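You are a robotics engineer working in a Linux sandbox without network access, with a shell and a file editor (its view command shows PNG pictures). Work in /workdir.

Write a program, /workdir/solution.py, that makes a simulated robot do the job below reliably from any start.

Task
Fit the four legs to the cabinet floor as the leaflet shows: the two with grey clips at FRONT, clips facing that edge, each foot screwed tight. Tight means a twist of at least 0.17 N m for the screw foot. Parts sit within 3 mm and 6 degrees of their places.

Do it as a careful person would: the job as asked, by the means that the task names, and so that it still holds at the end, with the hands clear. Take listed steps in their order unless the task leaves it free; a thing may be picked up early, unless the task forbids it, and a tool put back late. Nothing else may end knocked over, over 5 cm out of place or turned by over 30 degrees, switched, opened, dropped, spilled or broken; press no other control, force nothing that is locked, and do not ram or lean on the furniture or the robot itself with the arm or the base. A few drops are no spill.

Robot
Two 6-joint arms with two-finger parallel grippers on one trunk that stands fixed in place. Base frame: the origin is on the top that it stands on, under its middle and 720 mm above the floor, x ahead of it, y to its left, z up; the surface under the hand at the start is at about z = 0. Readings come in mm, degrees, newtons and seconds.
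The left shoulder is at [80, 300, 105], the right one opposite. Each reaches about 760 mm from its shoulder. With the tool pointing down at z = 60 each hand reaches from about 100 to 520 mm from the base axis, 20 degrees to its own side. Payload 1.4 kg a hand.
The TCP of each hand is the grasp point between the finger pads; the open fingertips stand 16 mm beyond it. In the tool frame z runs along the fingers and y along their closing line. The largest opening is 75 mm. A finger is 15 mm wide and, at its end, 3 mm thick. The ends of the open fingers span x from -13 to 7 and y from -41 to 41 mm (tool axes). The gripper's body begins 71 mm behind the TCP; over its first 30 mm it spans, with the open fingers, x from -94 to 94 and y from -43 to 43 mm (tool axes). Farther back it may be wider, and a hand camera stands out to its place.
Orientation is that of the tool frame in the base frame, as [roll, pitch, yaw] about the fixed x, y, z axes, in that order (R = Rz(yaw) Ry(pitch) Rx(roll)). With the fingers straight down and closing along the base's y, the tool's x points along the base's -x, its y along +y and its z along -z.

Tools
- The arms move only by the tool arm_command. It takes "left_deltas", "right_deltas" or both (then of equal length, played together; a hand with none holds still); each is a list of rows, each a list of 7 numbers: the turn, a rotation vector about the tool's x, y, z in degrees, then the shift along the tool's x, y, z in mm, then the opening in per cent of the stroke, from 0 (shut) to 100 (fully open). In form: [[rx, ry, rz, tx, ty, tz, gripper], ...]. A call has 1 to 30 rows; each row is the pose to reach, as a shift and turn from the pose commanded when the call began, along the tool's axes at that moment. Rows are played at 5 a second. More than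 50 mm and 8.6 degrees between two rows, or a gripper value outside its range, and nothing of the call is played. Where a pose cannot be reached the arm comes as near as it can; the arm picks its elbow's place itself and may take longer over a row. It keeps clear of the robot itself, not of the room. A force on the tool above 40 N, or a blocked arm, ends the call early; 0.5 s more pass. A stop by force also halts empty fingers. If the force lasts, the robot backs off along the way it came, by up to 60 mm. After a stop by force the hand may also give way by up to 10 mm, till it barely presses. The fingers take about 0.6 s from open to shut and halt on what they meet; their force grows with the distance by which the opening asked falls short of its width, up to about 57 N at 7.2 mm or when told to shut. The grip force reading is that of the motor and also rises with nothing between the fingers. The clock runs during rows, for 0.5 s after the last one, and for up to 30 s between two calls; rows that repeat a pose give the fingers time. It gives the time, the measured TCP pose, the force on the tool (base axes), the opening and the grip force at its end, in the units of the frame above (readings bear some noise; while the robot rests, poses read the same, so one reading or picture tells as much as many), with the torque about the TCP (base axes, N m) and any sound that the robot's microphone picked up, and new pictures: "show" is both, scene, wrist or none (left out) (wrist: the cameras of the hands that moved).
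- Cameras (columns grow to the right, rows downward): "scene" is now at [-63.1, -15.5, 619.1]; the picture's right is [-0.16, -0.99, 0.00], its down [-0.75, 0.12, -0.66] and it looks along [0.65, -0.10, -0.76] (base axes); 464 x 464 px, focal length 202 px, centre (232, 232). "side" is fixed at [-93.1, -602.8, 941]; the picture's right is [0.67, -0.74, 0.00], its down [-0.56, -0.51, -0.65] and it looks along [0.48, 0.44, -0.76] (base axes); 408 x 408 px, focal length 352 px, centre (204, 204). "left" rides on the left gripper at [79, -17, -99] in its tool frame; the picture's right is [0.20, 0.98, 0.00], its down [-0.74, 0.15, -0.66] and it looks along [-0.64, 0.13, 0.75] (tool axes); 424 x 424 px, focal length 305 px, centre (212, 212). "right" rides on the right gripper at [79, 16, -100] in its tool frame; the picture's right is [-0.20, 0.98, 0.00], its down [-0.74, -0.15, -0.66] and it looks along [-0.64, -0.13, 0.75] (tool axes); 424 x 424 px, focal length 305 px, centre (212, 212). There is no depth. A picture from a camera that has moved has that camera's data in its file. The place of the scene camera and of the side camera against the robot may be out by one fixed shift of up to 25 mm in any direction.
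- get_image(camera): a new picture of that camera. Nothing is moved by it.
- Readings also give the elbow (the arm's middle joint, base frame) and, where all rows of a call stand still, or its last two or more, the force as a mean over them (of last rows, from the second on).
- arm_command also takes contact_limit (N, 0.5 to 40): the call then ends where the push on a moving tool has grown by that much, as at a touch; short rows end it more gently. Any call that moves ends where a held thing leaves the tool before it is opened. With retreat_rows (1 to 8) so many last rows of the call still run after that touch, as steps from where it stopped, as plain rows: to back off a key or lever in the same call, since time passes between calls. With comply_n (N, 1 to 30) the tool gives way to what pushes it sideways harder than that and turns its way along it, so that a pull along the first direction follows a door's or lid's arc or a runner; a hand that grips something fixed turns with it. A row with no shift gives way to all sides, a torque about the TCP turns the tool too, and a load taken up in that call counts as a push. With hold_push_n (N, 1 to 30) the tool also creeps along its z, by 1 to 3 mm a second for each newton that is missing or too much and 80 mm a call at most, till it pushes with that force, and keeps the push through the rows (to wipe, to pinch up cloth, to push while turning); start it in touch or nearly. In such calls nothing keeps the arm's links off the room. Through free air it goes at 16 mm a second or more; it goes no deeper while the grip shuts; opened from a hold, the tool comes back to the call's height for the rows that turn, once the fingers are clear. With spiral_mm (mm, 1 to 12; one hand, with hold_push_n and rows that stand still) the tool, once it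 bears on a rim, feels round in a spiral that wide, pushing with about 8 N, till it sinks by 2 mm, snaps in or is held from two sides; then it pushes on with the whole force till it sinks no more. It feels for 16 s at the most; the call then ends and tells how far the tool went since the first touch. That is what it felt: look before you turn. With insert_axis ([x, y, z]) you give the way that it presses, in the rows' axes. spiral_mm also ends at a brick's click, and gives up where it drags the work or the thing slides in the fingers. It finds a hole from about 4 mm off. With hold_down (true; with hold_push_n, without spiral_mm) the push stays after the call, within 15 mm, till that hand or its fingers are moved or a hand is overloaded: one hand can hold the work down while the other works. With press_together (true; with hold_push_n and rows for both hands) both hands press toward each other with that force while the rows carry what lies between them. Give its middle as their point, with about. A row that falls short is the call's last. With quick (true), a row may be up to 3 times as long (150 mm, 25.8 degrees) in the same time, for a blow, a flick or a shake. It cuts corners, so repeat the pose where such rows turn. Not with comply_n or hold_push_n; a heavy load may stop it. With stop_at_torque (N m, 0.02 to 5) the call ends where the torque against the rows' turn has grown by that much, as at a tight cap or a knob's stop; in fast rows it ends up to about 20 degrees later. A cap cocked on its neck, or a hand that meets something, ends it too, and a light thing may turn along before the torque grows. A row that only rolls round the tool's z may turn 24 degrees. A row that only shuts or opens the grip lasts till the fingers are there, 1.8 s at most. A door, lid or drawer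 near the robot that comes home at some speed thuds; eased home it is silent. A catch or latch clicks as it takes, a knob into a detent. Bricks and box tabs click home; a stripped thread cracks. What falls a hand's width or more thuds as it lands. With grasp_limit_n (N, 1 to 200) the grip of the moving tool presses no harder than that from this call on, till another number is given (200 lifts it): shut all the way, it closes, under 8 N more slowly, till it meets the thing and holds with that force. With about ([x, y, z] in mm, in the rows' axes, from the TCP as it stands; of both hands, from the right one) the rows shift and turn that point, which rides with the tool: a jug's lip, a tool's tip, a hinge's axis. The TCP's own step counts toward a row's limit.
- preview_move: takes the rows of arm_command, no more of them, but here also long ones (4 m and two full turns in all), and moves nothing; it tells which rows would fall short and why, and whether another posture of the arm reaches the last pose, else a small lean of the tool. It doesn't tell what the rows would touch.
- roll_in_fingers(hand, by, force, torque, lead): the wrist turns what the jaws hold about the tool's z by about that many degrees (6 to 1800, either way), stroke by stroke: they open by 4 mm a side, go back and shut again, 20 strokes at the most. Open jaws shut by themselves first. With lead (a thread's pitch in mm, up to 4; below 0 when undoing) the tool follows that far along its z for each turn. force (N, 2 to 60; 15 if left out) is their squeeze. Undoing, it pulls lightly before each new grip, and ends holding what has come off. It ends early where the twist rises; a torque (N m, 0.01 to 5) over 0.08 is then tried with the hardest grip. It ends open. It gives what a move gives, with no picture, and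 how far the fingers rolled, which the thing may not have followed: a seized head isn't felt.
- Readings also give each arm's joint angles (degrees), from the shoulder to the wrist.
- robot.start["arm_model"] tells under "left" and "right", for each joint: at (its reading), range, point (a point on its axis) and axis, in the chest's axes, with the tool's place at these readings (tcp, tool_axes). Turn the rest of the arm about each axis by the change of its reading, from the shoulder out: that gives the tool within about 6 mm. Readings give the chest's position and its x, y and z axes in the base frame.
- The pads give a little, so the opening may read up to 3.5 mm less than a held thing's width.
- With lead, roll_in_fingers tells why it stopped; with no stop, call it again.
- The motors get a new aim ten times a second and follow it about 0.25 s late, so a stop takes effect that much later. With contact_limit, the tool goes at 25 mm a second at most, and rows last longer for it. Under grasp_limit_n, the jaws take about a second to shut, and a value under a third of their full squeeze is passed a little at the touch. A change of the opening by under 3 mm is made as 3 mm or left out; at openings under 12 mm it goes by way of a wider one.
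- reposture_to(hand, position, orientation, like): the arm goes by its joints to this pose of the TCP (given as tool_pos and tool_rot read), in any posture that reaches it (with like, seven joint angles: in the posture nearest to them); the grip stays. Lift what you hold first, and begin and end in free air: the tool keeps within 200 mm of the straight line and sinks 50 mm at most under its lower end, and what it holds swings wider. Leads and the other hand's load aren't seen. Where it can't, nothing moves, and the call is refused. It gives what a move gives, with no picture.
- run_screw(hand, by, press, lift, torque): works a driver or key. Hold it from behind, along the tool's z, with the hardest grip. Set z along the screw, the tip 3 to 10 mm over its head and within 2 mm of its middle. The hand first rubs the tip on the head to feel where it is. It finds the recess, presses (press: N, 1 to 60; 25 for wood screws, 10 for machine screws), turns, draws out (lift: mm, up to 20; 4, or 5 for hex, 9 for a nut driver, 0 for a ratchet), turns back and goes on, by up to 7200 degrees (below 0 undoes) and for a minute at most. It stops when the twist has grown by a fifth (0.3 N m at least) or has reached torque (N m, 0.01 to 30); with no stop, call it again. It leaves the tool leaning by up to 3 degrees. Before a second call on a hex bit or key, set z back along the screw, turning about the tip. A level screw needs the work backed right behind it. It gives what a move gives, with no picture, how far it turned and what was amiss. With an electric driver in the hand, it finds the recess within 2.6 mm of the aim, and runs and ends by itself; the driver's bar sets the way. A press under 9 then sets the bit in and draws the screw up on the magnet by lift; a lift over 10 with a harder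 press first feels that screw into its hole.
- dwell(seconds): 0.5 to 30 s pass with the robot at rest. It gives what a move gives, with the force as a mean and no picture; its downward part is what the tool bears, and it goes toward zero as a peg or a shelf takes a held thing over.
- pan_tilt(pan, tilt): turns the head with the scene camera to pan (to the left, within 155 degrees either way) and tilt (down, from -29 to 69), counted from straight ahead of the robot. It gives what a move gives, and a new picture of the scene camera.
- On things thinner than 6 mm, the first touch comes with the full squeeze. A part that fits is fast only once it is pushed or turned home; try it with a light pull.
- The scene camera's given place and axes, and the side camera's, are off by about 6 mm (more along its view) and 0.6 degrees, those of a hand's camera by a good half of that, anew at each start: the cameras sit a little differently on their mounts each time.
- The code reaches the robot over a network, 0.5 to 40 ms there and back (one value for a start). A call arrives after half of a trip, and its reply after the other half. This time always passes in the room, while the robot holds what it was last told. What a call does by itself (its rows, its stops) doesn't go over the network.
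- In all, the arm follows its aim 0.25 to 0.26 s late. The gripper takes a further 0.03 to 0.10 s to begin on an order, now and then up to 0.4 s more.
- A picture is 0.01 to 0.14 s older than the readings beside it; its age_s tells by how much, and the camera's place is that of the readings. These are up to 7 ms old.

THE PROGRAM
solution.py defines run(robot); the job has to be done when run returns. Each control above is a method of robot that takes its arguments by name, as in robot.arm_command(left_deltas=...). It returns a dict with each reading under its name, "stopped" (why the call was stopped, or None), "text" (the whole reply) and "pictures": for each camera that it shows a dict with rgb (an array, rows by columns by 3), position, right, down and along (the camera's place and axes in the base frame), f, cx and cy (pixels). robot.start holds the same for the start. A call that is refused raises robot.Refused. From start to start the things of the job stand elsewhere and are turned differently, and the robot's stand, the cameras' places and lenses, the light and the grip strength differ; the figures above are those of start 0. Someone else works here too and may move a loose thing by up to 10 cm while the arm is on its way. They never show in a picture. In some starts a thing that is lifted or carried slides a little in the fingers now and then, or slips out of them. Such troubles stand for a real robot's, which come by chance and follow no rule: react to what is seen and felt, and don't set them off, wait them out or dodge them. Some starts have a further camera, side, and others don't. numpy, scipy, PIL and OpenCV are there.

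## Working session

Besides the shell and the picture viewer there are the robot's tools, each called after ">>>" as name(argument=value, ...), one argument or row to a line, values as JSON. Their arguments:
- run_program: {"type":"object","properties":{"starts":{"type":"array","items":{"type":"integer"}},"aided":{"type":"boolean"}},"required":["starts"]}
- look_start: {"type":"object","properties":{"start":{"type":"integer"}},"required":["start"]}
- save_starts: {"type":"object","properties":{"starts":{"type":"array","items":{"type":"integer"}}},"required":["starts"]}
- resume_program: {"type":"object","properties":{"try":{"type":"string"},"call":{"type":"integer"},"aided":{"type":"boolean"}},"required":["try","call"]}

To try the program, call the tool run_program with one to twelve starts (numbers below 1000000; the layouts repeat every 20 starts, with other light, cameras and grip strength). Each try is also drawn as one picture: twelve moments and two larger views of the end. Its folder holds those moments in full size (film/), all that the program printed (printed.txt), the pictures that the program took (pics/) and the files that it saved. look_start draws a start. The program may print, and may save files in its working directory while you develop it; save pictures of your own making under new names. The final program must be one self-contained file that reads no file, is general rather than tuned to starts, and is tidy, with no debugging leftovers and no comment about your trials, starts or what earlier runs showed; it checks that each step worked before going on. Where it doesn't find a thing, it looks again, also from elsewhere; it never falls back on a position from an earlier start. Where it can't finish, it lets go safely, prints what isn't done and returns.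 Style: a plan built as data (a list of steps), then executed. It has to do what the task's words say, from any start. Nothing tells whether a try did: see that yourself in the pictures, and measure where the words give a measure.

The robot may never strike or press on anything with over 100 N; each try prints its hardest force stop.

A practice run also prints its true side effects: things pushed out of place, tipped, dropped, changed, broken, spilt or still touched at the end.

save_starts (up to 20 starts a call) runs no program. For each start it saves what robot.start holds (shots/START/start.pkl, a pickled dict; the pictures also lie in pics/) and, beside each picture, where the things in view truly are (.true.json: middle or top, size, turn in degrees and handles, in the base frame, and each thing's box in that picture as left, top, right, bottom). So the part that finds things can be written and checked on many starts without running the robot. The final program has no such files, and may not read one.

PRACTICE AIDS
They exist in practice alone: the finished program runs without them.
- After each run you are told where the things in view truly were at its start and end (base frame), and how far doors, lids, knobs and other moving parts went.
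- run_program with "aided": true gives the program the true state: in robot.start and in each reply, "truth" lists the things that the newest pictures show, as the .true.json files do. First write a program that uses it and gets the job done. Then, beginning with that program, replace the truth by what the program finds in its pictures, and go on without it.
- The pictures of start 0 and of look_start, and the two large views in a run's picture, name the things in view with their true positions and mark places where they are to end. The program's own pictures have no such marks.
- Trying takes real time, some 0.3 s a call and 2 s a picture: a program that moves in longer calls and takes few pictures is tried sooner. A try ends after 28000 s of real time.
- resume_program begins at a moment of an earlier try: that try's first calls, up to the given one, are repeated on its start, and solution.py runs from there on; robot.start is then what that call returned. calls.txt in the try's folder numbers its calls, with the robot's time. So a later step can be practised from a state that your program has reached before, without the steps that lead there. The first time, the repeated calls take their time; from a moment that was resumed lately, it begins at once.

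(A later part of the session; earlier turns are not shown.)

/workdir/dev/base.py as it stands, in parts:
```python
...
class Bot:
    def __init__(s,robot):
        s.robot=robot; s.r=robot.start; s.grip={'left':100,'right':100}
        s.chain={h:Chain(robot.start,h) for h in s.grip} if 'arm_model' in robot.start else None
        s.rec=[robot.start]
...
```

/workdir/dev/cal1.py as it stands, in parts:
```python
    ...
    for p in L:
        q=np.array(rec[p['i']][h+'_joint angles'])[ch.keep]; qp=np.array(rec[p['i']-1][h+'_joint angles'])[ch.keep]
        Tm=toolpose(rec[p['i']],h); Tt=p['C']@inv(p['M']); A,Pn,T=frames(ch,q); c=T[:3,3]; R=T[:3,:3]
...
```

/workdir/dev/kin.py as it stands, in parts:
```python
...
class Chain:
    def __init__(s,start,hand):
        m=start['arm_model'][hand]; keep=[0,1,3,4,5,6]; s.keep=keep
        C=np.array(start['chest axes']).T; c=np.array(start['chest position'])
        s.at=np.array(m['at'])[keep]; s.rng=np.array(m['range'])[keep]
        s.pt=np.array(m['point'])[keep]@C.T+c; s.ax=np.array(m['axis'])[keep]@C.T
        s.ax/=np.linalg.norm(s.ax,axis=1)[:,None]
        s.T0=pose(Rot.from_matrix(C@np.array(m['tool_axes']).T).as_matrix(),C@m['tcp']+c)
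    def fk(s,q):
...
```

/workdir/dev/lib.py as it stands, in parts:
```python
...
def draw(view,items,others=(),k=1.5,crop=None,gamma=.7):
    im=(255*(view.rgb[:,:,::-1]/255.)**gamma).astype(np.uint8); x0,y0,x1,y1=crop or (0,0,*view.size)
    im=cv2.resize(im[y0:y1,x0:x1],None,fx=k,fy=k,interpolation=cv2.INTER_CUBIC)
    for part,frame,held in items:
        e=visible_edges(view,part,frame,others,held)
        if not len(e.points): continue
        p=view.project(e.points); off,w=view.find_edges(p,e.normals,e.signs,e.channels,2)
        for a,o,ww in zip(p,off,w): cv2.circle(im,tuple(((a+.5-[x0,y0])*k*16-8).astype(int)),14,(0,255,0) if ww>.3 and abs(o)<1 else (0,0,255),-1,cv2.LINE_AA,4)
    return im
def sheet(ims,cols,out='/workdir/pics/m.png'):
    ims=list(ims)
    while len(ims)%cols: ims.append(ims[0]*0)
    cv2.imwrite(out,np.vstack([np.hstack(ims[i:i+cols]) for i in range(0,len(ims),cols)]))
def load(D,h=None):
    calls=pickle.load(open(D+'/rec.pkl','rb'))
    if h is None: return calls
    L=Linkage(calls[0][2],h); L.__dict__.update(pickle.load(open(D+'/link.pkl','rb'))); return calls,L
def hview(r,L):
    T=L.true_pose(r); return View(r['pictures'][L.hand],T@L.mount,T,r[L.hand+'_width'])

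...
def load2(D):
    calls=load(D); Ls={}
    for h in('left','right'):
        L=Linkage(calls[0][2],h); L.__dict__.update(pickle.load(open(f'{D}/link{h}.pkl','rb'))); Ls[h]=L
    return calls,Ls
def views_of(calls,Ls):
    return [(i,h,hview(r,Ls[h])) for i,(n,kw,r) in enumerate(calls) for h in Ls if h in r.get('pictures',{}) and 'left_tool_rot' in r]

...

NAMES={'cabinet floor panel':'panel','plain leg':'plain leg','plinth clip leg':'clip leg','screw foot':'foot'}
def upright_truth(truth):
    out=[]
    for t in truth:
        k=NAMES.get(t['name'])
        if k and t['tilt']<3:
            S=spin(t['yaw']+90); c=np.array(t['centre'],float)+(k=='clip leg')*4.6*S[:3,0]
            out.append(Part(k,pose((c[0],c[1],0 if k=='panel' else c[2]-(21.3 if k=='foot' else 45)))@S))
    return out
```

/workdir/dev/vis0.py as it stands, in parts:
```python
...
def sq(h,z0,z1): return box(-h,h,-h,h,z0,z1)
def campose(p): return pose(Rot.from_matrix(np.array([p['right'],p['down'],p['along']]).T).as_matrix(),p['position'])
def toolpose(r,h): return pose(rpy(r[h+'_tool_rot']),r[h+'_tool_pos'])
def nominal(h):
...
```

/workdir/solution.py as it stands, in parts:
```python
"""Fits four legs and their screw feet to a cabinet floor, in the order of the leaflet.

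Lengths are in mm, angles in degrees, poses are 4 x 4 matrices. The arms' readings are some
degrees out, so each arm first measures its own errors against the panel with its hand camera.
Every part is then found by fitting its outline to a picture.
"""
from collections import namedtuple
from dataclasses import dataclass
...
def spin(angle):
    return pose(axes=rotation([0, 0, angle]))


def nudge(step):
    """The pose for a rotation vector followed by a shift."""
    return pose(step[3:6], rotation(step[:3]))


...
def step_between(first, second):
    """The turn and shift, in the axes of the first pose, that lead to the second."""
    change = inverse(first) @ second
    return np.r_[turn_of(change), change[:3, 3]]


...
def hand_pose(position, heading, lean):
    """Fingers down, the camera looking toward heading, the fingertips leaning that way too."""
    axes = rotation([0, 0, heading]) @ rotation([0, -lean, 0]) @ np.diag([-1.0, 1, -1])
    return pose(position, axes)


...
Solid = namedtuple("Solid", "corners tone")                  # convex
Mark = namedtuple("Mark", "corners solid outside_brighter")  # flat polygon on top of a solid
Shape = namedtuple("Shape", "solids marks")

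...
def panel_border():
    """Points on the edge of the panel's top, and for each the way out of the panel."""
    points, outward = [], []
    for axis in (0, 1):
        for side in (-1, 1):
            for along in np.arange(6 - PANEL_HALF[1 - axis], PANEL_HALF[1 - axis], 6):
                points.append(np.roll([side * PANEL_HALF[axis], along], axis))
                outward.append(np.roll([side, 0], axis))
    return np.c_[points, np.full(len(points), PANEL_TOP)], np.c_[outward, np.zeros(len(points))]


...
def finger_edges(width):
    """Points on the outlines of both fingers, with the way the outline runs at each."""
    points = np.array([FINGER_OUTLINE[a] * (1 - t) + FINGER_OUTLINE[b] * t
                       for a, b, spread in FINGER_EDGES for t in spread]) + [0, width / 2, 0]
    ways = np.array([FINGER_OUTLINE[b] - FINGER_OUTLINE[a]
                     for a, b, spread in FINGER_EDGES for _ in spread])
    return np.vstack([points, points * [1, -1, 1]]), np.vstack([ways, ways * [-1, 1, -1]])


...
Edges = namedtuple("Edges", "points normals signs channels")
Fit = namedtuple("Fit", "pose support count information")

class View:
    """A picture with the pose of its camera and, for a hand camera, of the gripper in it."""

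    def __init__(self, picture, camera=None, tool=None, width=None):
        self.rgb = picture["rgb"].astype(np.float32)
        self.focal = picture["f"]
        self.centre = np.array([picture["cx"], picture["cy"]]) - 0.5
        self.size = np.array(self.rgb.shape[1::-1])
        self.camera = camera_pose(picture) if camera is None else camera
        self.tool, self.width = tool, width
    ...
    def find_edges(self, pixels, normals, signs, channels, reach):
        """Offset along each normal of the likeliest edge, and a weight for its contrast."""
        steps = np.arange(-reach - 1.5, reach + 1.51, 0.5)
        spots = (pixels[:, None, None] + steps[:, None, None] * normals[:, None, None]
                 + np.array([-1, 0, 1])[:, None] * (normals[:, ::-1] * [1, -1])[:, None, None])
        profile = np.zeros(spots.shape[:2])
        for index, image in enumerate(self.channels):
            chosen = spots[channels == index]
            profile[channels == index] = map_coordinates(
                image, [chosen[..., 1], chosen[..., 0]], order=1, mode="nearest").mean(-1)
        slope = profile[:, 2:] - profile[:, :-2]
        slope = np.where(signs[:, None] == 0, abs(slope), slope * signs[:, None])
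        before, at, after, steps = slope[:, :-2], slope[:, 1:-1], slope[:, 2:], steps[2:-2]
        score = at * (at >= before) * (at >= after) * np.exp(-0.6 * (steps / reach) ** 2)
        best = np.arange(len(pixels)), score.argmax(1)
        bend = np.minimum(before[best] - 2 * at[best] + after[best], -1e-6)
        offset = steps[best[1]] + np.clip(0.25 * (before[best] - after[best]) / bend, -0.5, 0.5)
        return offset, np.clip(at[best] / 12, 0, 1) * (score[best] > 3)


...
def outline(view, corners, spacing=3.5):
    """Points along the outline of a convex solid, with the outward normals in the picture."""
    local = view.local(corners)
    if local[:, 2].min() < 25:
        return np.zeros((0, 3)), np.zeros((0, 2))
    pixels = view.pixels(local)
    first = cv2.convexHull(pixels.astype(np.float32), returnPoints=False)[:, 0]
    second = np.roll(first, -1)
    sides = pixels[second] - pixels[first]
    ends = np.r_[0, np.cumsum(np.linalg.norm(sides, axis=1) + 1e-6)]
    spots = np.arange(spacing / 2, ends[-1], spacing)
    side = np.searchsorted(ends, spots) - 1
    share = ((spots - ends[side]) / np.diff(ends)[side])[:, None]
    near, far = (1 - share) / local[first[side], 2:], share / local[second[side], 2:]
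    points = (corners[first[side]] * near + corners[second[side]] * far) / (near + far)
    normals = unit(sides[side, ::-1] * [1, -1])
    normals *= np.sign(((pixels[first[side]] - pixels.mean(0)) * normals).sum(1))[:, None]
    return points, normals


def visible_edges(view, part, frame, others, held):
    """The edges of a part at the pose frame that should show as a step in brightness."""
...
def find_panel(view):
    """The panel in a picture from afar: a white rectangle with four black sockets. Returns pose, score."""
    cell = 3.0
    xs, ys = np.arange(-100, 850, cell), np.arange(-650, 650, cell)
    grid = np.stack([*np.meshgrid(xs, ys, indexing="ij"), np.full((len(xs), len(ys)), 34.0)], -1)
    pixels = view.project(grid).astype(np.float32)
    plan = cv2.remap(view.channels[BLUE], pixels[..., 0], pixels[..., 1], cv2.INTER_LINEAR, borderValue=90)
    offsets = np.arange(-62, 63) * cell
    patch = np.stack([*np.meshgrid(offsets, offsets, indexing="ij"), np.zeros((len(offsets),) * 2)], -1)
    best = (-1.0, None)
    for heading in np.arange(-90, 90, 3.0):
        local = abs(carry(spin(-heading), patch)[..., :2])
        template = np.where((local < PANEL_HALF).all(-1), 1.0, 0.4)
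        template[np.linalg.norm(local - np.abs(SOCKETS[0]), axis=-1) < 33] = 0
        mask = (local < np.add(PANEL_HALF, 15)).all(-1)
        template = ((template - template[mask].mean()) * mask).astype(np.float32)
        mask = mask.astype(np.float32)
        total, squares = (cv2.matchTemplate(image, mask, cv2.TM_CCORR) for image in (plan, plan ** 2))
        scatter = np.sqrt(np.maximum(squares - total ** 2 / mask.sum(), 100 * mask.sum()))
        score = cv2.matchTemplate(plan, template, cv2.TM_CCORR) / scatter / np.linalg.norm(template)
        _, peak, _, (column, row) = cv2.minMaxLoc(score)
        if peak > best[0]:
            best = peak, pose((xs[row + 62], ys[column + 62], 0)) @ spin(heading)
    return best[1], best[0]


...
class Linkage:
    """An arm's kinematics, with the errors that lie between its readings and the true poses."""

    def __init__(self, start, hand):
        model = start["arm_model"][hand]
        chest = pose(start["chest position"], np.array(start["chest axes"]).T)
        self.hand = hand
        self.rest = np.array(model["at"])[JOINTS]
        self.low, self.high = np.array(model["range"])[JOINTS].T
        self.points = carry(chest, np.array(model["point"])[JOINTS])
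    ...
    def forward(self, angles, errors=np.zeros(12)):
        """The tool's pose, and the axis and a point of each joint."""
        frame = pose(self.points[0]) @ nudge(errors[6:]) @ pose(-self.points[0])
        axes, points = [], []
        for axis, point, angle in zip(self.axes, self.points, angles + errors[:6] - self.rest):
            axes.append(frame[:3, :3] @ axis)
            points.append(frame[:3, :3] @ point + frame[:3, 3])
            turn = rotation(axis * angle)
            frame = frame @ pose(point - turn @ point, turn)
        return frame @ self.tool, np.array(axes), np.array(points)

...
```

View /workdir/pics/m.png

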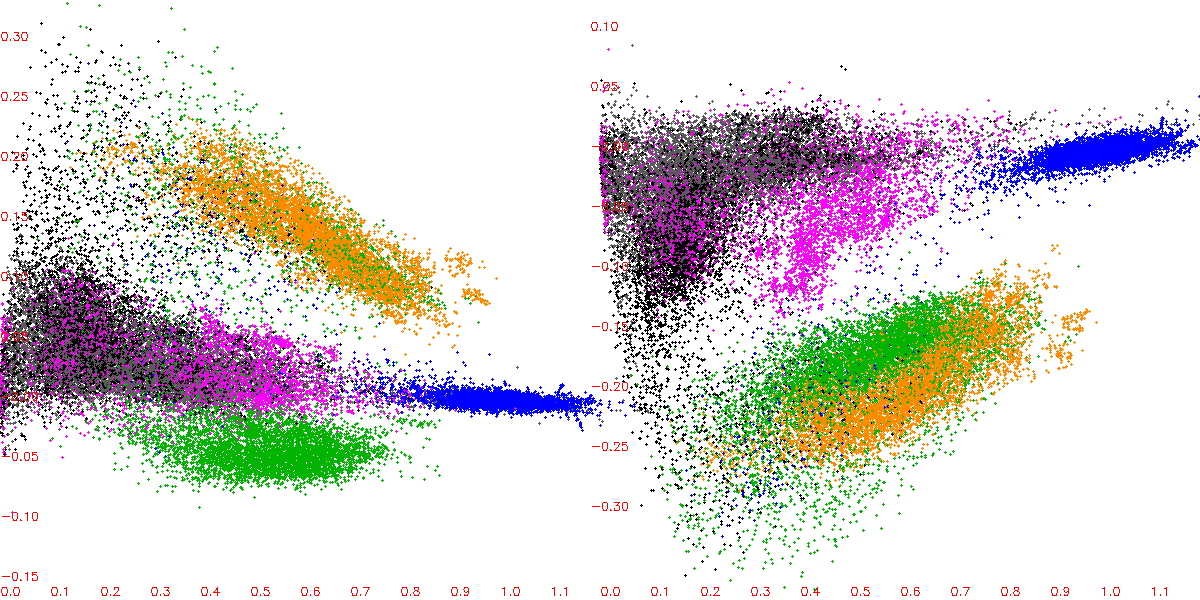

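```bash
cd /workdir && mkdir -p old && cp -r src old/src_v0 && python -c "import scipy,numpy,cv2,sys;print(scipy.__version__,numpy.__version__,cv2.__version__,sys.version)" && cat > src/a_geometry.py <<'E'
"""Fits four legs and their screw feet to a cabinet floor, in the order of the leaflet.

Lengths are in mm, angles in degrees, poses are 4 x 4 matrices (or stacks of them). The arms'
readings are some degrees out, so each arm first measures its own errors against the panel with
its hand camera. Every part is then found by fitting its outline to pictures. A part that slips
out of the fingers is searched for and set upright again, in as many grasps as that takes.
"""
from collections import namedtuple
from dataclasses import dataclass
from itertools import product

import cv2
import numpy as np
from scipy.ndimage import map_coordinates
from scipy.optimize import least_squares
from scipy.spatial.transform import Rotation

# ---------------------------------------------------------------------------- poses

X, Y, Z = np.eye(3)


def rotation(vector):
    """The matrix of a rotation vector."""
    vector = np.radians(vector)
    angle = np.linalg.norm(vector, axis=-1)[..., None, None]
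    cross = vector[..., [[0, 2, 1], [2, 0, 0], [1, 0, 0]]] * [[0, -1, 1], [1, 0, -1], [-1, 1, 0]]
    return np.eye(3) + np.sinc(angle / np.pi) * cross + np.sinc(angle / 2 / np.pi) ** 2 / 2 * cross @ cross


def turn_of(frame):
    """The rotation vector of a pose or a matrix."""
    turns = Rotation.from_matrix(frame[..., :3, :3].reshape(-1, 3, 3)).as_rotvec()
    return np.degrees(turns).reshape(*frame.shape[:-2], 3)


def pose(position=(0, 0, 0), axes=np.eye(3)):
    result = np.zeros(np.broadcast_shapes(np.shape(position)[:-1], axes.shape[:-2]) + (4, 4))
    result[..., :3, :3], result[..., :3, 3], result[..., 3, 3] = axes, position, 1
    return result


def turned(angle, axis=Z):
    return pose(axes=rotation(np.multiply.outer(angle, axis)))


def nudge(step):
    """The pose for a rotation vector followed by a shift."""
    return pose(step[..., 3:], rotation(step[..., :3]))


def inverse(frame):
    axes = frame[..., :3, :3].swapaxes(-1, -2)
    return pose(-(axes @ frame[..., :3, 3:])[..., 0], axes)


def step_between(first, second):
    """The turn and shift, in the axes of the first pose, that lead to the second."""
    change = inverse(first) @ second
    return np.concatenate([turn_of(change), change[..., :3, 3]], -1)


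def carry(frame, points):
    """Points given in a frame, in the axes that the frame itself is given in."""
    shift = frame[:3, 3] if frame.ndim == 2 else frame[..., None, :3, 3]
    return np.asarray(points, float) @ frame[..., :3, :3].swapaxes(-1, -2) + shift


def raised(frame, height):
    return pose(np.multiply.outer(height, Z)) @ frame


def drawn_back(frame, distance):
    return frame @ pose(np.multiply.outer(distance, -Z))


def heading_of(vector):
    return np.degrees(np.arctan2(vector[..., 1], vector[..., 0]))


def tilt_of(frame):
    return np.degrees(np.arccos(np.clip(frame[..., 2, 2], -1, 1)))


def wrapped(angle, period=360):
    return (angle + period / 2) % period - period / 2


def hand_pose(position, heading, lean):
    """Fingers down, the camera looking toward heading, the fingertips leaning that way too."""
    return pose(position) @ turned(heading) @ turned(180 - np.asarray(lean), Y)


def length(vectors):
    return np.linalg.norm(vectors, axis=-1)


def unit(vectors):
    return vectors / (length(vectors)[..., None] + 1e-9)


def lattice(*values):
    """All combinations of the values, one in each row."""
    return np.stack(np.meshgrid(*values, indexing="ij"), -1).reshape(-1, len(values)).astype(float)


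# ---------------------------------------------------------------------------- shapes of the kit

BOARD_TOP, PANEL_TOP, SOCKET_TOP = 12.0, 30.0, 51.0
PANEL_HALF = (120.0, 132.0)          # the panel's x runs from its FRONT edge to its back
SOCKETS = {"front left": (-75, 90), "front right": (-75, -90), "rear left": (75, 90), "rear right": (75, -90)}
LEG_LENGTH, PEG_LENGTH, FOOT_LENGTH, HEAD_MIDDLE = 90.0, 18.0, 42.5, 34.0
STEM_LENGTH, PLAIN_STEM, PITCH = 20.0, 8.0, 3.0     # the stem drops PLAIN_STEM deep before its thread bites
KIT = {"clip leg": 2, "plain leg": 2, "foot": 4}

BACKGROUND, DARK, GREY, HIDDEN = range(4)
Mark = namedtuple("Mark", "corners solid outside_brighter")     # a flat polygon on top of a solid
Shape = namedtuple("Shape", "solids marks")


class Solid:
    """A convex piece. Its corners outline it; the box or upright cylinder round them keeps the arms off."""

    def __init__(self, corners, tone=DARK, is_round=False, ripple=0.0):
        self.corners, self.tone, self.is_round, self.ripple = corners, tone, is_round, ripple
        self.middle = (corners.max(0) + corners.min(0)) / 2
        self.half = (corners.max(0) - corners.min(0)) / 2

    def distance(self, points):
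        x, y, z = np.moveaxis(abs(points - self.middle) - self.half, -1, 0)
        if self.is_round:
            x, y = np.hypot(x + self.half[0], y + self.half[1]) - self.half[0], -1e3
        outside = np.sqrt(np.maximum(x, 0) ** 2 + np.maximum(y, 0) ** 2 + np.maximum(z, 0) ** 2)
        return outside + np.minimum(np.maximum(np.maximum(x, y), z), 0)


def ring(radius, z, middle=(0, 0), count=32):
    angle = np.arange(count) * 2 * np.pi / count
    return np.c_[middle[0] + radius * np.cos(angle), middle[1] + radius * np.sin(angle), np.full(count, z)]


def drum(*profile, middle=(0, 0), **looks):
    """A round solid from (radius, height) pairs."""
    return Solid(np.vstack([ring(radius, z, middle) for radius, z in profile]), is_round=True, **looks)


def block(half_x, half_y, zs, middle=(0, 0), **looks):
    return Solid(lattice((-half_x, half_x), (-half_y, half_y), zs) + [*middle, 0], **looks)


def panel_shape():
    solids, marks = [], []
    for x, y in SOCKETS.values():
        for dx, dy in ((26, 0), (-26, 0), (0, 26), (0, -26)):
            marks.append(Mark(ring(3.4, 33.9, (x + dx, y + dy), 16), len(solids), -1))
        solids.append(drum((32.9, PANEL_TOP), (32.9, 32.4), middle=(x, y)))
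        marks.append(Mark(block(13.45, 13.45, [SOCKET_TOP], (x, y)).corners, len(solids), 1))
        solids.append(block(17.1, 17.1, (33, SOCKET_TOP), (x, y)))
    return Shape(solids, marks)


def leg_shape(tube_bottom, *more):
    tube = drum((15.9, tube_bottom), (15.9, LEG_LENGTH))
    shoulder = drum((18.7, PEG_LENGTH), (18.7, 21), (16, 23))
    bore = Mark(ring(11.25, LEG_LENGTH - 0.8), 0, 1)
    return Shape([tube, shoulder, block(13, 13, (0, PEG_LENGTH)), *more], [bore])


SHAPES = {
    "panel": panel_shape(),
    "plain leg": leg_shape(23),
    "clip leg": leg_shape(52, drum((15.9, 23), (15.9, 37)), drum((18.6, 37), (18.6, 52), tone=GREY),
                          block(1.9, 19.7, (32, 57.5), (-26.1, 0), tone=GREY)),
    "foot": Shape([drum((25.4, 27.5), (25.4, 40.5), ripple=0.8), drum((20.8, 40.5), (20.8, FOOT_LENGTH)),
                   drum((14, STEM_LENGTH), (17, 27.5)),
                   drum((8, 0), (9.8, 2), (9.8, STEM_LENGTH), ripple=0.3)], []),
}


def panel_border():
    """Points on the edge of the panel's top, and for each the way out of the panel."""
    points, outward = [], []
    for axis, side in product((0, 1), (-1, 1)):
        for along in np.arange(6 - PANEL_HALF[1 - axis], PANEL_HALF[1 - axis], 6):
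            points.append(np.roll([side * PANEL_HALF[axis], along], axis))
            outward.append(np.roll([side, 0], axis))
    return np.c_[points, np.full(len(points), PANEL_TOP)], np.c_[outward, np.zeros(len(points))]


BORDER, BORDER_OUT = panel_border()


@dataclass(eq=False)
class Part:
    """A part's z runs up its axis from the end of its peg or stem; a clip faces along -x."""
    kind: str
    pose: np.ndarray

    @property
    def solids(self):
        return SHAPES[self.kind].solids

    @property
    def core(self):
        """The middle of its bulk, in its own frame."""
        return Z * {"panel": PANEL_TOP, "foot": 29.0}.get(self.kind, LEG_LENGTH / 2)

    @property
    def place(self):
        return carry(self.pose, self.core)


# ---------------------------------------------------------------------------- shape of the gripper

STROKE = 75.0
# The corners of a finger that outline it for the hand camera: tool x, depth from the pad, tool z.
FINGER_OUTLINE = np.array([(-51.6, 2.33, -38.0), (-6.13, -0.24, 13.37), (6.85, 0.47, 15.89),
                           (6.85, 2.52, 15.89), (7.06, 7.44, -12.59), (7.22, 19.64, -42.0)])
FINGER_EDGES = [(0, 1, np.linspace(0.1, 0.93, 14)), (1, 2, np.linspace(0.2, 0.8, 4)),
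                (3, 4, np.linspace(0.15, 0.85, 6)), (4, 5, np.linspace(0.1, 0.9, 12))]
FINGER_SECTIONS = [lattice((-7, 7), (0, 3), [16]), lattice((-28, 7), (0, 8), [-12]),
                   lattice((-70, 14), (0, 32), [-70])]
GRIPPER_BODY = lattice((-50, 22), (-90, 90), (-90, -61))
# Rows of balls that fill a finger: tool z, radius, first and last tool x, how many.
FINGER_ROWS = [(14.5, 1.5, -5.5, 5.5, 3), (7, 2.3, -11.5, 4.7, 3), (-2, 3.1, -17, 4, 4), (-12, 4, -24, 3, 4),
               (-24, 7, -33, 1, 4), (-40, 11, -45, -2, 4), (-60, 17, -80, -2, 4)]
# Balls round the gripper's rail and motor, with some room to spare: tool x, y, z and radius.
BODY_BALLS = np.vstack([lattice((-80, -56, -32, -6), (-34, 0, 34), [-84], [20]),
                        lattice([-44], [0], (-112, -140), [40])])


def finger_solids(width):
    return [(np.vstack(FINGER_SECTIONS[i:i + 2]) + Y * width / 2) * [1, side, 1]
            for side in (-1, 1) for i in (0, 1)]


def finger_edges(width):
    """Points on the outlines of both fingers, with the way the outline runs at each."""
    points = np.array([FINGER_OUTLINE[a] * (1 - t) + FINGER_OUTLINE[b] * t
                       for a, b, spread in FINGER_EDGES for t in spread]) + Y * width / 2
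    ways = np.array([FINGER_OUTLINE[b] - FINGER_OUTLINE[a] for a, b, spread in FINGER_EDGES for _ in spread])
    return np.vstack([points, points * [1, -1, 1]]), np.vstack([ways, ways * [-1, 1, -1]])


def finger_balls(width):
    return np.array([(x, side * (width / 2 + radius), z, radius) for side in (-1, 1)
                     for z, radius, first, last, count in FINGER_ROWS for x in np.linspace(first, last, count)])
E
cat > src/b_vision.py <<'E'
# ---------------------------------------------------------------------------- pictures

SHADE, BLUE = 0, 1     # channels: black plastic is darkest in one, white and grey stand out in the other
Edges = namedtuple("Edges", "points normals signs channels slack")
Fit = namedtuple("Fit", "pose support count")


class View:
    """A picture with the pose of its camera and, for a hand camera, of the gripper in it."""

    def __init__(self, picture, camera=None, tool=None, width=None, white=None):
        self.rgb = picture["rgb"].astype(np.float32)
        self.focal = picture["f"]
        self.centre = np.array([picture["cx"], picture["cy"]]) - 0.5
        self.size = np.array(self.rgb.shape[1::-1])
        self.camera = camera_pose(picture) if camera is None else camera
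        self.to_camera = inverse(self.camera)
        gain = 200 / max(np.percentile(self.rgb[..., 1], 95), 60)
        self.channels = [cv2.GaussianBlur(self.rgb @ np.float32(mix) * gain, (0, 0), 0.6)
                         for mix in ((0.4, 0.7, -0.1), (0, 0.2, 0.8))]
        self.white = white
        self.body = self.mask([] if tool is None else [carry(tool, GRIPPER_BODY)])
        fingers = [] if tool is None else [carry(tool, solid) for solid in finger_solids(width)]
        self.gripper = self.body | self.mask(fingers)

    def local(self, points):
        return carry(self.to_camera, points)

    def pixels(self, local):
        return self.centre + self.focal * local[..., :2] / np.maximum(local[..., 2:], 1)

    def project(self, points):
        return self.pixels(self.local(points))

    def scale(self, points):
        """Pixels to the mm at these points."""
        return self.focal / np.maximum(self.local(points)[..., 2], 40)

    def inside(self, pixels, margin=5):
        return ((pixels > margin) & (pixels < self.size - 1 - margin)).all(-1)

    def lookup(self, image, pixels):
        index = np.clip(np.rint(pixels), 0, self.size - 1).astype(int)
        return image[index[..., 1], index[..., 0]]

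    def sees(self, points):
        local = self.local(points)
        pixels = self.pixels(local)
        return (local[..., 2] > 40) & self.inside(pixels) & ~self.lookup(self.gripper, pixels)

    def paint(self, image, corners, value):
        local = self.local(corners)
        if local[:, 2].min() > 15:
            fill(image, self.pixels(local), value)

    def mask(self, solids, margin=3):
        image = np.zeros(self.rgb.shape[:2], np.uint8)
        for corners in solids:
            self.paint(image, corners, 1)
        return cv2.dilate(image, np.ones((2 * margin + 1,) * 2, np.uint8)) > 0

    def evidence(self, known):
        """Near 1 on black plastic that nothing known explains, less on grey, -1 on wood, green and white."""
        colour = cv2.GaussianBlur(self.rgb, (0, 0), 0.8) / np.float32(self.white)
        light = colour.mean(-1)
        blueness = (colour[..., 2] - colour[..., 1]) / (light + 0.1)
        neutral = (blueness + 0.17 - 0.11 * light) / 0.035
        value = np.clip(np.minimum(neutral, np.interp(light, (0.28, 0.4, 0.62, 0.78), (1, 0.4, 0.3, -1))), -1, 1)
        explained = self.mask([carry(part.pose, solid.corners) for part in known for solid in part.solids], 2)
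        return np.where(explained | self.gripper, 0, value).astype(np.float32)

    def find_edges(self, pixels, normals, signs, channels, reach):
        """Offset along each normal of the likeliest edge, and a weight for its contrast."""
        steps = np.arange(-reach - 1.5, reach + 1.51, 0.5)
        spots = (pixels[:, None, None] + steps[:, None, None] * normals[:, None, None]
                 + np.array([-1, 0, 1])[:, None] * (normals[:, ::-1] * [1, -1])[:, None, None])
        profile = np.zeros(spots.shape[:2])
        for index, image in enumerate(self.channels):
            chosen = spots[channels == index]
            profile[channels == index] = map_coordinates(
                image, [chosen[..., 1], chosen[..., 0]], order=1, mode="nearest").mean(-1)
        slope = profile[:, 2:] - profile[:, :-2]
        slope = np.where(signs[:, None] == 0, abs(slope), slope * signs[:, None])
        before, at, after, steps = slope[:, :-2], slope[:, 1:-1], slope[:, 2:], steps[2:-2]
        score = at * (at >= before) * (at >= after) * np.exp(-0.6 * (steps / reach) ** 2)
        best = np.arange(len(pixels)), score.argmax(1)
        bend = np.minimum(before[best] - 2 * at[best] + after[best], -1e-6)
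        offset = steps[best[1]] + np.clip(0.25 * (before[best] - after[best]) / bend, -0.5, 0.5)
        return offset, np.clip(at[best] / 12, 0, 1) * (score[best] > 3)


def camera_pose(picture):
    axes = np.array([picture["right"], picture["down"], picture["along"]]).T
    return pose(picture["position"], rotation(turn_of(axes)))


def fill(image, pixels, value):
    cv2.fillConvexPoly(image, cv2.convexHull(np.rint(pixels * 16).astype(np.int32)), value, shift=4)


def outline(view, corners, spacing=3.5):
    """Points along the outline of a convex solid, with the outward normals in the picture."""
    local = view.local(corners)
    if local[:, 2].min() < 25:
        return np.zeros((0, 3)), np.zeros((0, 2))
    pixels = view.pixels(local)
    first = cv2.convexHull(pixels.astype(np.float32), returnPoints=False)[:, 0]
    second = np.roll(first, -1)
    sides = pixels[second] - pixels[first]
    ends = np.r_[0, np.cumsum(length(sides) + 1e-6)]
    spots = np.arange(spacing / 2, ends[-1], spacing)
    side = np.searchsorted(ends, spots) - 1
    share = ((spots - ends[side]) / np.diff(ends)[side])[:, None]
    near, far = (1 - share) / local[first[side], 2:], share / local[second[side], 2:]
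    points = (corners[first[side]] * near + corners[second[side]] * far) / (near + far)
    normals = unit(sides[side, ::-1] * [1, -1])
    normals *= np.sign(((pixels[first[side]] - pixels.mean(0)) * normals).sum(1))[:, None]
    return points, normals


class Sketch:
    """Which solid each pixel of a view should show if a part lay at a given pose among the others."""

    def __init__(self, view, part, frame, others, held):
        self.view, self.part, self.frame = view, part, frame
        placed = [(frame, solid) for solid in part.solids]
        placed += [(other.pose, solid) for other in others if other is not part for solid in other.solids]
        self.tones = np.array([solid.tone for _, solid in placed] + [HIDDEN, BACKGROUND])
        self.nothing, own = len(placed) + 1, len(part.solids)
        self.owner = np.full(view.rgb.shape[:2], self.nothing, np.uint8)
        depths = [solid.distance(carry(inverse(at), view.camera[:3, 3])) for at, solid in placed]
        for index in np.argsort(depths)[::-1]:
            view.paint(self.owner, carry(placed[index][0], placed[index][1].corners), int(index))
        self.owner[view.body | (view.gripper & ((self.owner >= own) | (not held)))] = len(placed)

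    def owners(self, points, normals, *distances):
        pixels = self.view.project(points)
        return [self.view.lookup(self.owner, pixels + distance * normals) for distance in distances]

    def stretches(self):
        """Stretches of edge: points, normals, which of them show, the step's sign, its channel, ripple."""
        view, frame, tones = self.view, self.frame, self.tones
        for index, solid in enumerate(self.part.solids):
            points, normals = outline(view, carry(frame, solid.corners))
            inner, outer, beyond = self.owners(points, normals, -1.5, 2, 4.5)
            free = (inner == index) & (tones[outer] == tones[beyond])
            steps = {DARK: ((BACKGROUND, 1, SHADE), (GREY, 1, BLUE)),
                     GREY: ((BACKGROUND, 0, BLUE), (DARK, -1, BLUE))}[solid.tone]
            for tone, sign, channel in steps:
                yield points, normals, free & (tones[outer] == tone), sign, channel, solid.ripple
        for mark in SHAPES[self.part.kind].marks:
            corners = carry(frame, mark.corners)
            if unit(view.camera[:3, 3] - corners[0]) @ frame[:3, 2] > 0.3:
                points, normals = outline(view, corners)
                inner, outer = self.owners(points, normals, -2, 1.5)
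                yield points, normals, (inner == mark.solid) & (outer == mark.solid), mark.outside_brighter, SHADE, 0
        if self.part.kind == "panel":
            points, outward = carry(frame, BORDER), BORDER_OUT @ frame[:3, :3].T
            pixels = view.project(points)
            normals = unit(view.project(points + np.cross(outward, frame[:3, 2])) - pixels)[:, ::-1] * [1, -1]
            normals *= np.sign(((view.project(points + outward) - pixels) * normals).sum(1))[:, None]
            free = (np.array(self.owners(points, normals, -5, 0, 5)) == self.nothing).all(0)
            yield points, normals, free & (view.local(points)[:, 2] > 30), -1, BLUE, 0

    def edges(self):
        """The part's edges that should show as a step in brightness."""
        found = []
        for points, normals, shown, sign, channel, ripple in self.stretches():
            shown = shown & self.view.inside(self.view.project(points))
            found.append((points[shown], normals[shown], np.full(shown.sum(), sign),
                          np.full(shown.sum(), channel), 1 + ripple * self.view.scale(points[shown])))
        return Edges(*[np.concatenate(column) for column in zip(*found)])


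def rough_step(view, edges, pivot, spread):
    """The small move about pivot that puts an outline best on the steps in the picture."""
    chosen = np.flatnonzero(edges.signs != 0)
    chosen = chosen[::max(1, len(chosen) // 120)]
    if len(chosen) < 12:
        return np.zeros(6)
    points, normals = carry(inverse(pivot), edges.points[chosen]), edges.normals[chosen]
    random = np.random.default_rng(0)
    steps = random.normal(size=(2500, 6)) * spread * 1.3
    for gap, scatter in ((6, 0.3), (4, 0.15), (3, 0.07), (2, 0)):
        pixels = view.pixels(carry(view.to_camera @ pivot @ nudge(steps), points))
        blurred = np.dstack([cv2.GaussianBlur(image, (0, 0), gap / 2) for image in view.channels])
        contrast = view.lookup(blurred, pixels + gap * normals) - view.lookup(blurred, pixels - gap * normals)
        contrast = contrast[:, np.arange(len(chosen)), edges.channels[chosen]] * edges.signs[chosen]
        seen = view.inside(pixels) & ~view.lookup(view.body, pixels)
        score = (np.tanh(contrast / 40) * seen).mean(1) - 0.004 * ((steps / spread) ** 2).sum(1)
        best = steps[np.argsort(-score)[:30]]
        steps = np.vstack([best, np.repeat(best, 30, 0) + random.normal(size=(900, 6)) * spread * scatter])
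    return best[0]


def edge_misses(sketch, pivot, step, reach):
    """For each edge point: how far off it is found, how that changes with the step, its weight and slack."""
    view, edges = sketch.view, sketch.edges()
    pixels = view.project(edges.points)
    offset, weight = view.find_edges(pixels, edges.normals, edges.signs, edges.channels, reach)
    moves = pivot @ nudge(step + np.eye(6) * 0.01) @ inverse(pivot @ nudge(step))
    slopes = ((view.project(carry(moves, edges.points)) - pixels) * edges.normals).sum(-1).T / 0.01
    return offset, slopes, weight, edges.slack


def fit_part(views, part, others, spread, pivot=None, held=False, search=False):
    """Fits a part's pose to its edges. spread: how far it may have turned and shifted about pivot."""
    pivot = pose(part.place) if pivot is None else pivot
    spread, relative = np.asarray(spread, float), inverse(pivot) @ part.pose
    starts = [(np.zeros(6), (3, 3, 2.5)), (np.zeros(6), (7, 5, 3, 2.5, 2.5))]
    if search:
        edges = Sketch(views[0], part, part.pose, others, held).edges()
        starts.append((rough_step(views[0], edges, pivot, spread), (7, 5, 3, 2.5, 2.5)))
    fits = [Fit(part.pose, 0.0, 0)]
    for step, reaches in starts:
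        for reach in reaches:
            frame = pivot @ nudge(step) @ relative
            found = [edge_misses(Sketch(view, part, frame, others, held), pivot, step, reach) for view in views]
            offset, slopes, weight, slack = [np.concatenate(column) for column in zip(*found)]
            change = np.zeros(6)
            for _ in range(5):
                miss = (offset - slopes @ change) / slack
                trust = weight / slack ** 2 / (1 + (miss * 4 / reach) ** 2)
                change = np.linalg.solve(slopes.T @ (slopes * trust[:, None]) + np.diag(spread ** -2),
                                         slopes.T @ (offset * trust) - step / spread ** 2)
            step = step + change
        if len(miss) >= 20:
            support = np.mean((abs(miss) < 1) * np.minimum(2 * weight, 1))
            fits.append(Fit(pivot @ nudge(step) @ relative, support, len(miss)))
    return max(fits, key=lambda fit: fit.support * fit.count ** 0.25)


def fit_mount(views, mount):
    """The camera's place on the gripper, from the open fingers' outlines; also the root of its information."""
    spread, step = np.array([0.2, 0.2, 0.2, 2.2, 2.2, 4.0]), np.zeros(6)
    points, ways = finger_edges(STROKE)
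    for reach in (22, 18, 14, 10, 7, 5, 3, 3):
        information, pull = np.diag(spread ** -2), -step / spread ** 2
        to_camera = inverse(mount @ nudge(step))
        shifted = inverse(mount @ nudge(step + np.eye(6) * 0.01))
        for view in views:
            pixels = view.pixels(carry(to_camera, points))
            normals = unit(view.pixels(carry(to_camera, points + 0.01 * ways)) - pixels)[:, ::-1] * [1, -1]
            offset, weight = view.find_edges(pixels, normals, np.ones(len(pixels)),
                                             np.full(len(pixels), SHADE), reach)
            weight *= view.inside(pixels) / (1 + (offset * 4 / reach) ** 2) * 6 / len(views)
            slopes = ((view.pixels(carry(shifted, points)) - pixels) * normals).sum(-1).T / 0.01
            information = information + slopes.T @ (slopes * weight[:, None])
            pull = pull + slopes.T @ (offset * weight)
        step = step + np.linalg.solve(information, pull)
    return mount @ nudge(step), np.linalg.cholesky(information).T


# ---------------------------------------------------------------------------- searching


def find_panel(view):
    """The panel in a picture from afar: a white rectangle with four black sockets. Returns pose, score."""
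    cell, reach = 3.0, 62
    xs, ys = np.arange(-100, 850, cell), np.arange(-650, 650, cell)
    pixels = view.project(lattice(xs, ys, [34])).reshape(len(xs), len(ys), 2).astype(np.float32)
    plan = cv2.remap(view.channels[BLUE], pixels[..., 0], pixels[..., 1], cv2.INTER_LINEAR, borderValue=90)
    offsets = np.arange(-reach, reach + 1) * cell
    patch = lattice(offsets, offsets, [0]).reshape(len(offsets), len(offsets), 3)
    best = (-1.0, None)
    for heading in np.arange(-90, 90, 3.0):
        local = abs(carry(turned(-heading), patch)[..., :2])
        template = np.where((local < PANEL_HALF).all(-1), 1.0, 0.4)
        template[length(local - SOCKETS["rear left"]) < 33] = 0
        mask = (local < np.add(PANEL_HALF, 15)).all(-1)
        template = ((template - template[mask].mean()) * mask).astype(np.float32)
        mask = mask.astype(np.float32)
        total, squares = (cv2.matchTemplate(image, mask, cv2.TM_CCORR) for image in (plan, plan ** 2))
        scatter = np.sqrt(np.maximum(squares - total ** 2 / mask.sum(), 100 * mask.sum()))
        score = cv2.matchTemplate(plan, template, cv2.TM_CCORR) / scatter / np.linalg.norm(template)
        _, peak, _, (column, row) = cv2.minMaxLoc(score)
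        if peak > best[0]:
            best = peak, pose((xs[row + reach], ys[column + reach], 0)) @ turned(heading)
    return best[1], best[0]


def panel_colours(view, panel, xs, ys):
    """The colours that a view shows on a patch of the panel's top."""
    points = carry(panel.pose, lattice(xs, ys, [PANEL_TOP]))
    return view.lookup(view.rgb, view.project(points[view.sees(points)]))


def ink_near_edge(views, panel, side):
    """How much print shows between the two sockets along one of the panel's long edges."""
    amounts = []
    for view in views:
        light = panel_colours(view, panel, side * np.arange(85, 115), np.arange(-32, 33)).sum(-1)
        if len(light) > 1500:
            amounts.append(1 - np.percentile(light, 4) / np.median(light))
    return np.median(amounts) if amounts else 0.0


def find_spots(views, known, middle, count):
    """Points near middle where the views agree on a part-sized patch of plastic that nothing known explains."""
    offsets = np.arange(-280, 281, 7)
    points = lattice(middle[0] + offsets, middle[1] + offsets, np.arange(10, 100, 9))
    total, sightings = np.zeros(len(points)), np.zeros(len(points))
    for view in views:
        evidence, scale = view.evidence(known), view.scale(middle)
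        patches = (cv2.GaussianBlur(evidence, (0, 0), 7 * scale)
                   - np.maximum(cv2.GaussianBlur(evidence, (0, 0), 45 * scale), 0))
        seen = view.sees(points)
        total[seen] += view.lookup(patches, view.project(points[seen]))
        sightings += seen
    score, spots = total / (sightings + 1) * (sightings > 1), []
    while len(spots) < count and score.max() > 0.15:
        spots.append(points[score.argmax()])
        score[length((points - spots[-1]) * [1, 1, 0.5]) < 40] = 0
    return spots


def covered(views, evidence, part, frames):
    """For each pose, the area of plastic that the part's silhouette covers, less that of other things."""
    total = np.zeros(len(frames))
    for view, values in zip(views, evidence):
        pixels = [view.project(carry(frames, solid.corners)) for solid in part.solids]
        every = np.concatenate(pixels, 1)
        lows = np.clip(every.min(1), 0, view.size).astype(int)
        highs = np.clip(every.max(1) + 2, 0, view.size).astype(int)
        area = view.scale(part.place) ** -2
        for index, (low, high) in enumerate(zip(lows, highs)):
            window = values[low[1]:high[1], low[0]:high[0]]
            if window.size:
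                silhouette = np.zeros(window.shape, np.float32)
                for corners in pixels:
                    fill(silhouette, corners[index] - low, 1)
                total[index] += (silhouette * window).sum() * area
    return total


def match_silhouette(views, known, part, starts, spread, chains):
    """Poses that cover the plastic well, best first, each climbed to from one of the best starts."""
    evidence = [view.evidence(known) for view in views]
    random = np.random.default_rng(0)
    frames = starts[np.argsort(-covered(views, evidence, part, starts))[:chains]]
    for share in np.geomspace(1, 0.1, 10):
        steps = random.normal(size=(20, 1, 6)) * spread * share
        steps[0] = 0
        pivots = pose(carry(frames, [part.core])[:, 0])
        trials = pivots @ nudge(steps) @ inverse(pivots) @ frames
        scores = covered(views, evidence, part, trials.reshape(-1, 4, 4)).reshape(trials.shape[:2])
        frames = trials[scores.argmax(0), np.arange(len(frames))]
    return frames[np.argsort(-scores.max(0))]


def filled_share(views, part, others):
    """How much of the part's silhouette shows plastic, in the view where that is least."""
    shares = []
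    for view in views:
        values = view.evidence([other for other in others if other is not part])
        values = values[view.mask([carry(part.pose, solid.corners) for solid in part.solids], 0)]
        if np.count_nonzero(values) > 150:
            shares.append(np.mean(values[values != 0] > 0))
    return min(shares, default=0.0)
E
cat > src/c_arm.py <<'E'
# ---------------------------------------------------------------------------- kinematics

JOINTS = [0, 1, 3, 4, 5, 6]      # the readings list a seventh joint that this arm lacks
ERROR_SPREAD = np.array([3.0] * 6 + [0.6, 0.6, 2.0, 20.0, 20.0, 5.0])    # joint zeros, then the base
NO_ERRORS = np.zeros(12)


def read_pose(reading, hand):
    roll, pitch, yaw = reading[hand + "_tool_rot"]
    return pose(reading[hand + "_tool_pos"]) @ turned(yaw, Z) @ turned(pitch, Y) @ turned(roll, X)


class Linkage:
    """An arm's kinematics, with the errors that lie between its readings and the true poses."""

    def __init__(self, start, hand):
        model = start["arm_model"][hand]
        chest = pose(start["chest position"], np.array(start["chest axes"]).T)
        self.hand = hand
        self.rest = np.array(model["at"])[JOINTS]
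        self.low, self.high = np.array(model["range"])[JOINTS].T
        self.points = carry(chest, np.array(model["point"])[JOINTS])
        self.axes = unit(np.array(model["axis"])[JOINTS] @ chest[:3, :3].T)
        self.tool = chest @ pose(model["tcp"], rotation(turn_of(np.array(model["tool_axes"]).T)))
        self.errors = NO_ERRORS
        self.mount = inverse(read_pose(start, hand)) @ camera_pose(start["pictures"][hand])

    @property
    def base(self):
        return self.points[0] + self.errors[9:]

    def angles(self, reading):
        return np.array(reading[self.hand + "_joint angles"])[JOINTS]

    def forward(self, angles, errors=None):
        """The tool's pose, and the axis and a point of each joint."""
        errors = self.errors if errors is None else errors
        turns = rotation((angles + errors[:6] - self.rest)[..., None] * self.axes)
        joints = pose(self.points - (turns @ self.points[..., None])[..., 0], turns)
        links = [pose(self.points[0]) @ nudge(errors[6:]) @ pose(-self.points[0])]
        for index in range(6):
            links.append(links[-1] @ joints[..., index, :, :])
        links = np.stack(links[1:], -3)
        axes = (links[..., :3, :3] @ self.axes[..., None])[..., 0]
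        points = (links[..., :3, :3] @ self.points[..., None])[..., 0] + links[..., :3, 3]
        return links[..., -1, :, :] @ self.tool, axes, points

    def true_pose(self, reading, errors=None):
        angles = self.angles(reading)
        bent, straight = self.forward(angles, errors)[0], self.forward(angles, NO_ERRORS)[0]
        return bent @ inverse(straight) @ read_pose(reading, self.hand)

    def solve(self, targets):
        """Joint readings for true poses, and how far they stay from the limits (below 0: out of reach)."""
        goals = targets.reshape(-1, 4, 4)
        angles = np.tile(self.rest, (len(goals), 1))
        swing = heading_of(carry(goals, [(-44, 0, -166)])[:, 0] - self.base)
        angles[:, 0] += wrapped(swing - heading_of(self.tool[:3, 3] - self.points[0])) * self.axes[0, 2]
        angles[:, 5] += wrapped(heading_of(goals[:, :3, 1]) - heading_of(self.tool[:3, 1]) - swing) * self.axes[5, 2]
        active = np.arange(len(goals))
        for _ in range(20):
            frames, axes, points = self.forward(angles[active])
            turn = np.degrees(np.cross(frames[:, :3, :3], goals[active, :3, :3], axis=1).sum(-1) / 2)
            miss = np.c_[turn * 3, goals[active, :3, 3] - frames[:, :3, 3]]
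            slopes = np.concatenate([axes * 3, np.radians(np.cross(axes, frames[:, None, :3, 3] - points))], -1)
            change = np.linalg.solve(slopes @ slopes.swapaxes(1, 2) + 0.02 * np.eye(6), slopes @ miss[..., None])
            change = change[..., 0] * 25 / np.maximum(abs(change).max(1), 25)
            angles[active] = np.clip(angles[active] + change, self.low - 40, self.high + 40)
            active = active[length(miss) > 0.05]
            if not len(active):
                break
        room = np.minimum(angles - self.low, self.high - angles).min(1)
        room[abs(self.forward(angles)[0] - goals).max((1, 2)) > 0.2] = -99
        return angles.reshape(*targets.shape[:-2], 6), room.reshape(targets.shape[:-2])

    def calibrate(self, sightings, mount, root):
        """Fits the errors and the camera's mount to sightings: (reading, true camera pose). Returns the misses."""
        def misses(values):
            seen = [step_between(self.true_pose(reading, values[:12]) @ mount @ nudge(values[12:]), camera)
                    / [0.12, 0.12, 0.12, 0.6, 0.6, 0.6] for reading, camera in sightings]
            return np.concatenate(seen + [values[:12] / ERROR_SPREAD, root @ values[12:]])

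        result = least_squares(misses, np.r_[self.errors, np.zeros(6)], loss="soft_l1", f_scale=2)
        self.errors, self.mount = result.x[:12], mount @ nudge(result.x[12:])
        return np.sqrt(np.mean(result.fun[:6 * len(sightings)].reshape(-1, 6) ** 2, axis=1))
E
python - <<'E'
s=open('/workdir/dev/lib.py').read()
s=s.replace("e=visible_edges(view,part,frame,others,held)","e=Sketch(view,part,frame,others,held).edges()").replace("spin(t['yaw']+90)","turned(t['yaw']+90.)")
s=s.replace("T=L.true_pose(r); return View(r['pictures'][L.hand],T@L.mount,T,r[L.hand+'_width'])","T=L.true_pose(r); v=View(r['pictures'][L.hand],T@L.mount,T,r[L.hand+'_width'],getattr(L,'white',None)); v.tool=T; return v")
s=s.replace("    return calls,Ls\n","""    panel=[p for p in upright_truth(calls[0][2]['truth']) if p.kind=='panel'][0]
    for h in Ls: Ls[h].white=np.median(np.vstack([panel_colours(v,panel,np.arange(-40,41,4),np.arange(-40,41,4)) for i,hh,v in views_of(calls[:13],Ls) if hh==h]),0)
    return calls,Ls
""")
open('/workdir/dev/lib.py','w').write(s)
E
cat > dev/t3.py <<'E'
from lib import *
st=pickle.load(open('/workdir/shots/0/start.pkl','rb')); L=Linkage(st,'right'); print(L.axes)
rng=np.random.default_rng(0); q=rng.uniform(L.low,L.high,(30000,6)); q[:,0]=rng.uniform(-60,90,30000); T=L.forward(q)[0]
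k=(T[:,2,2]<-.5)&(T[:,2,3]>10)&(T[:,2,3]<300)&(length(T[:,:2,3]-L.base[:2])>150)&(abs(wrapped(heading_of(T[:,:3,3]-L.base)-q[:,0]))<60); q=q[k];T=T[k]
t=time.time(); a,room=L.solve(T); print(len(T),time.time()-t,np.mean(room>=0),np.mean(abs(a-q).max(1)<.5)); print(q[room<0][:8],a[room<0][:8])
print(L.solve(hand_pose((150,-130,28),-28,-31)))
calls,Ls=load2('/workdir/runs/011_start5'); parts=upright_truth(calls[0][2]['truth']); panel=[p for p in parts if p.kind=='panel'][0]
vs=views_of(calls,Ls); print([ink_near_edge([v for i,h,v in vs if 0<i<12],panel,s) for s in(-1,1)])
ims=[]
for i,h,v in vs:
    if i in(2,7,62,75):
        ims+=[(255*(v.rgb[:,:,::-1]/255.)**.7).astype(np.uint8),np.dstack([(v.evidence([panel])*127+128).astype(np.uint8)]*3)]
sheet([cv2.resize(i,None,fx=.8,fy=.8) for i in ims[0::2]+ims[1::2]],4)
E
cd dev; python t3.py
```

```text
1.16.1 2.3.5 4.12.0 3.13.15 (main, Aug  5 2026, 12:25:43) [GCC 15.3.0]
[[ 0.  0.  1.]
 [-0.  1.  0.]
 [-0.  1.  0.]
 [-0.  1.  0.]
 [-1. -0.  0.]
 [-0.  0. -1.]]
1401 0.05202937126159668 0.9978586723768736 0.966452533904354
[[-35.88  37.91  39.03  62.21 137.47 -34.74]
 [  1.78  46.58  27.35  57.4   56.69  47.73]
 [ 51.67  39.19  33.83  72.53  41.69  -0.35]] [[-35.88  62.58 -11.48  88.04 137.47 -34.74]
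 [  1.78  59.85   0.21  71.28  56.69  47.73]
 [ 51.67  58.79  -6.29  93.05  41.69  -0.35]]
(array([ 29.38,   6.03, 133.96,  57.96,  64.29,  53.25]), array(30.04))
[np.float32(0.29318184), np.float32(0.032608688)]
```

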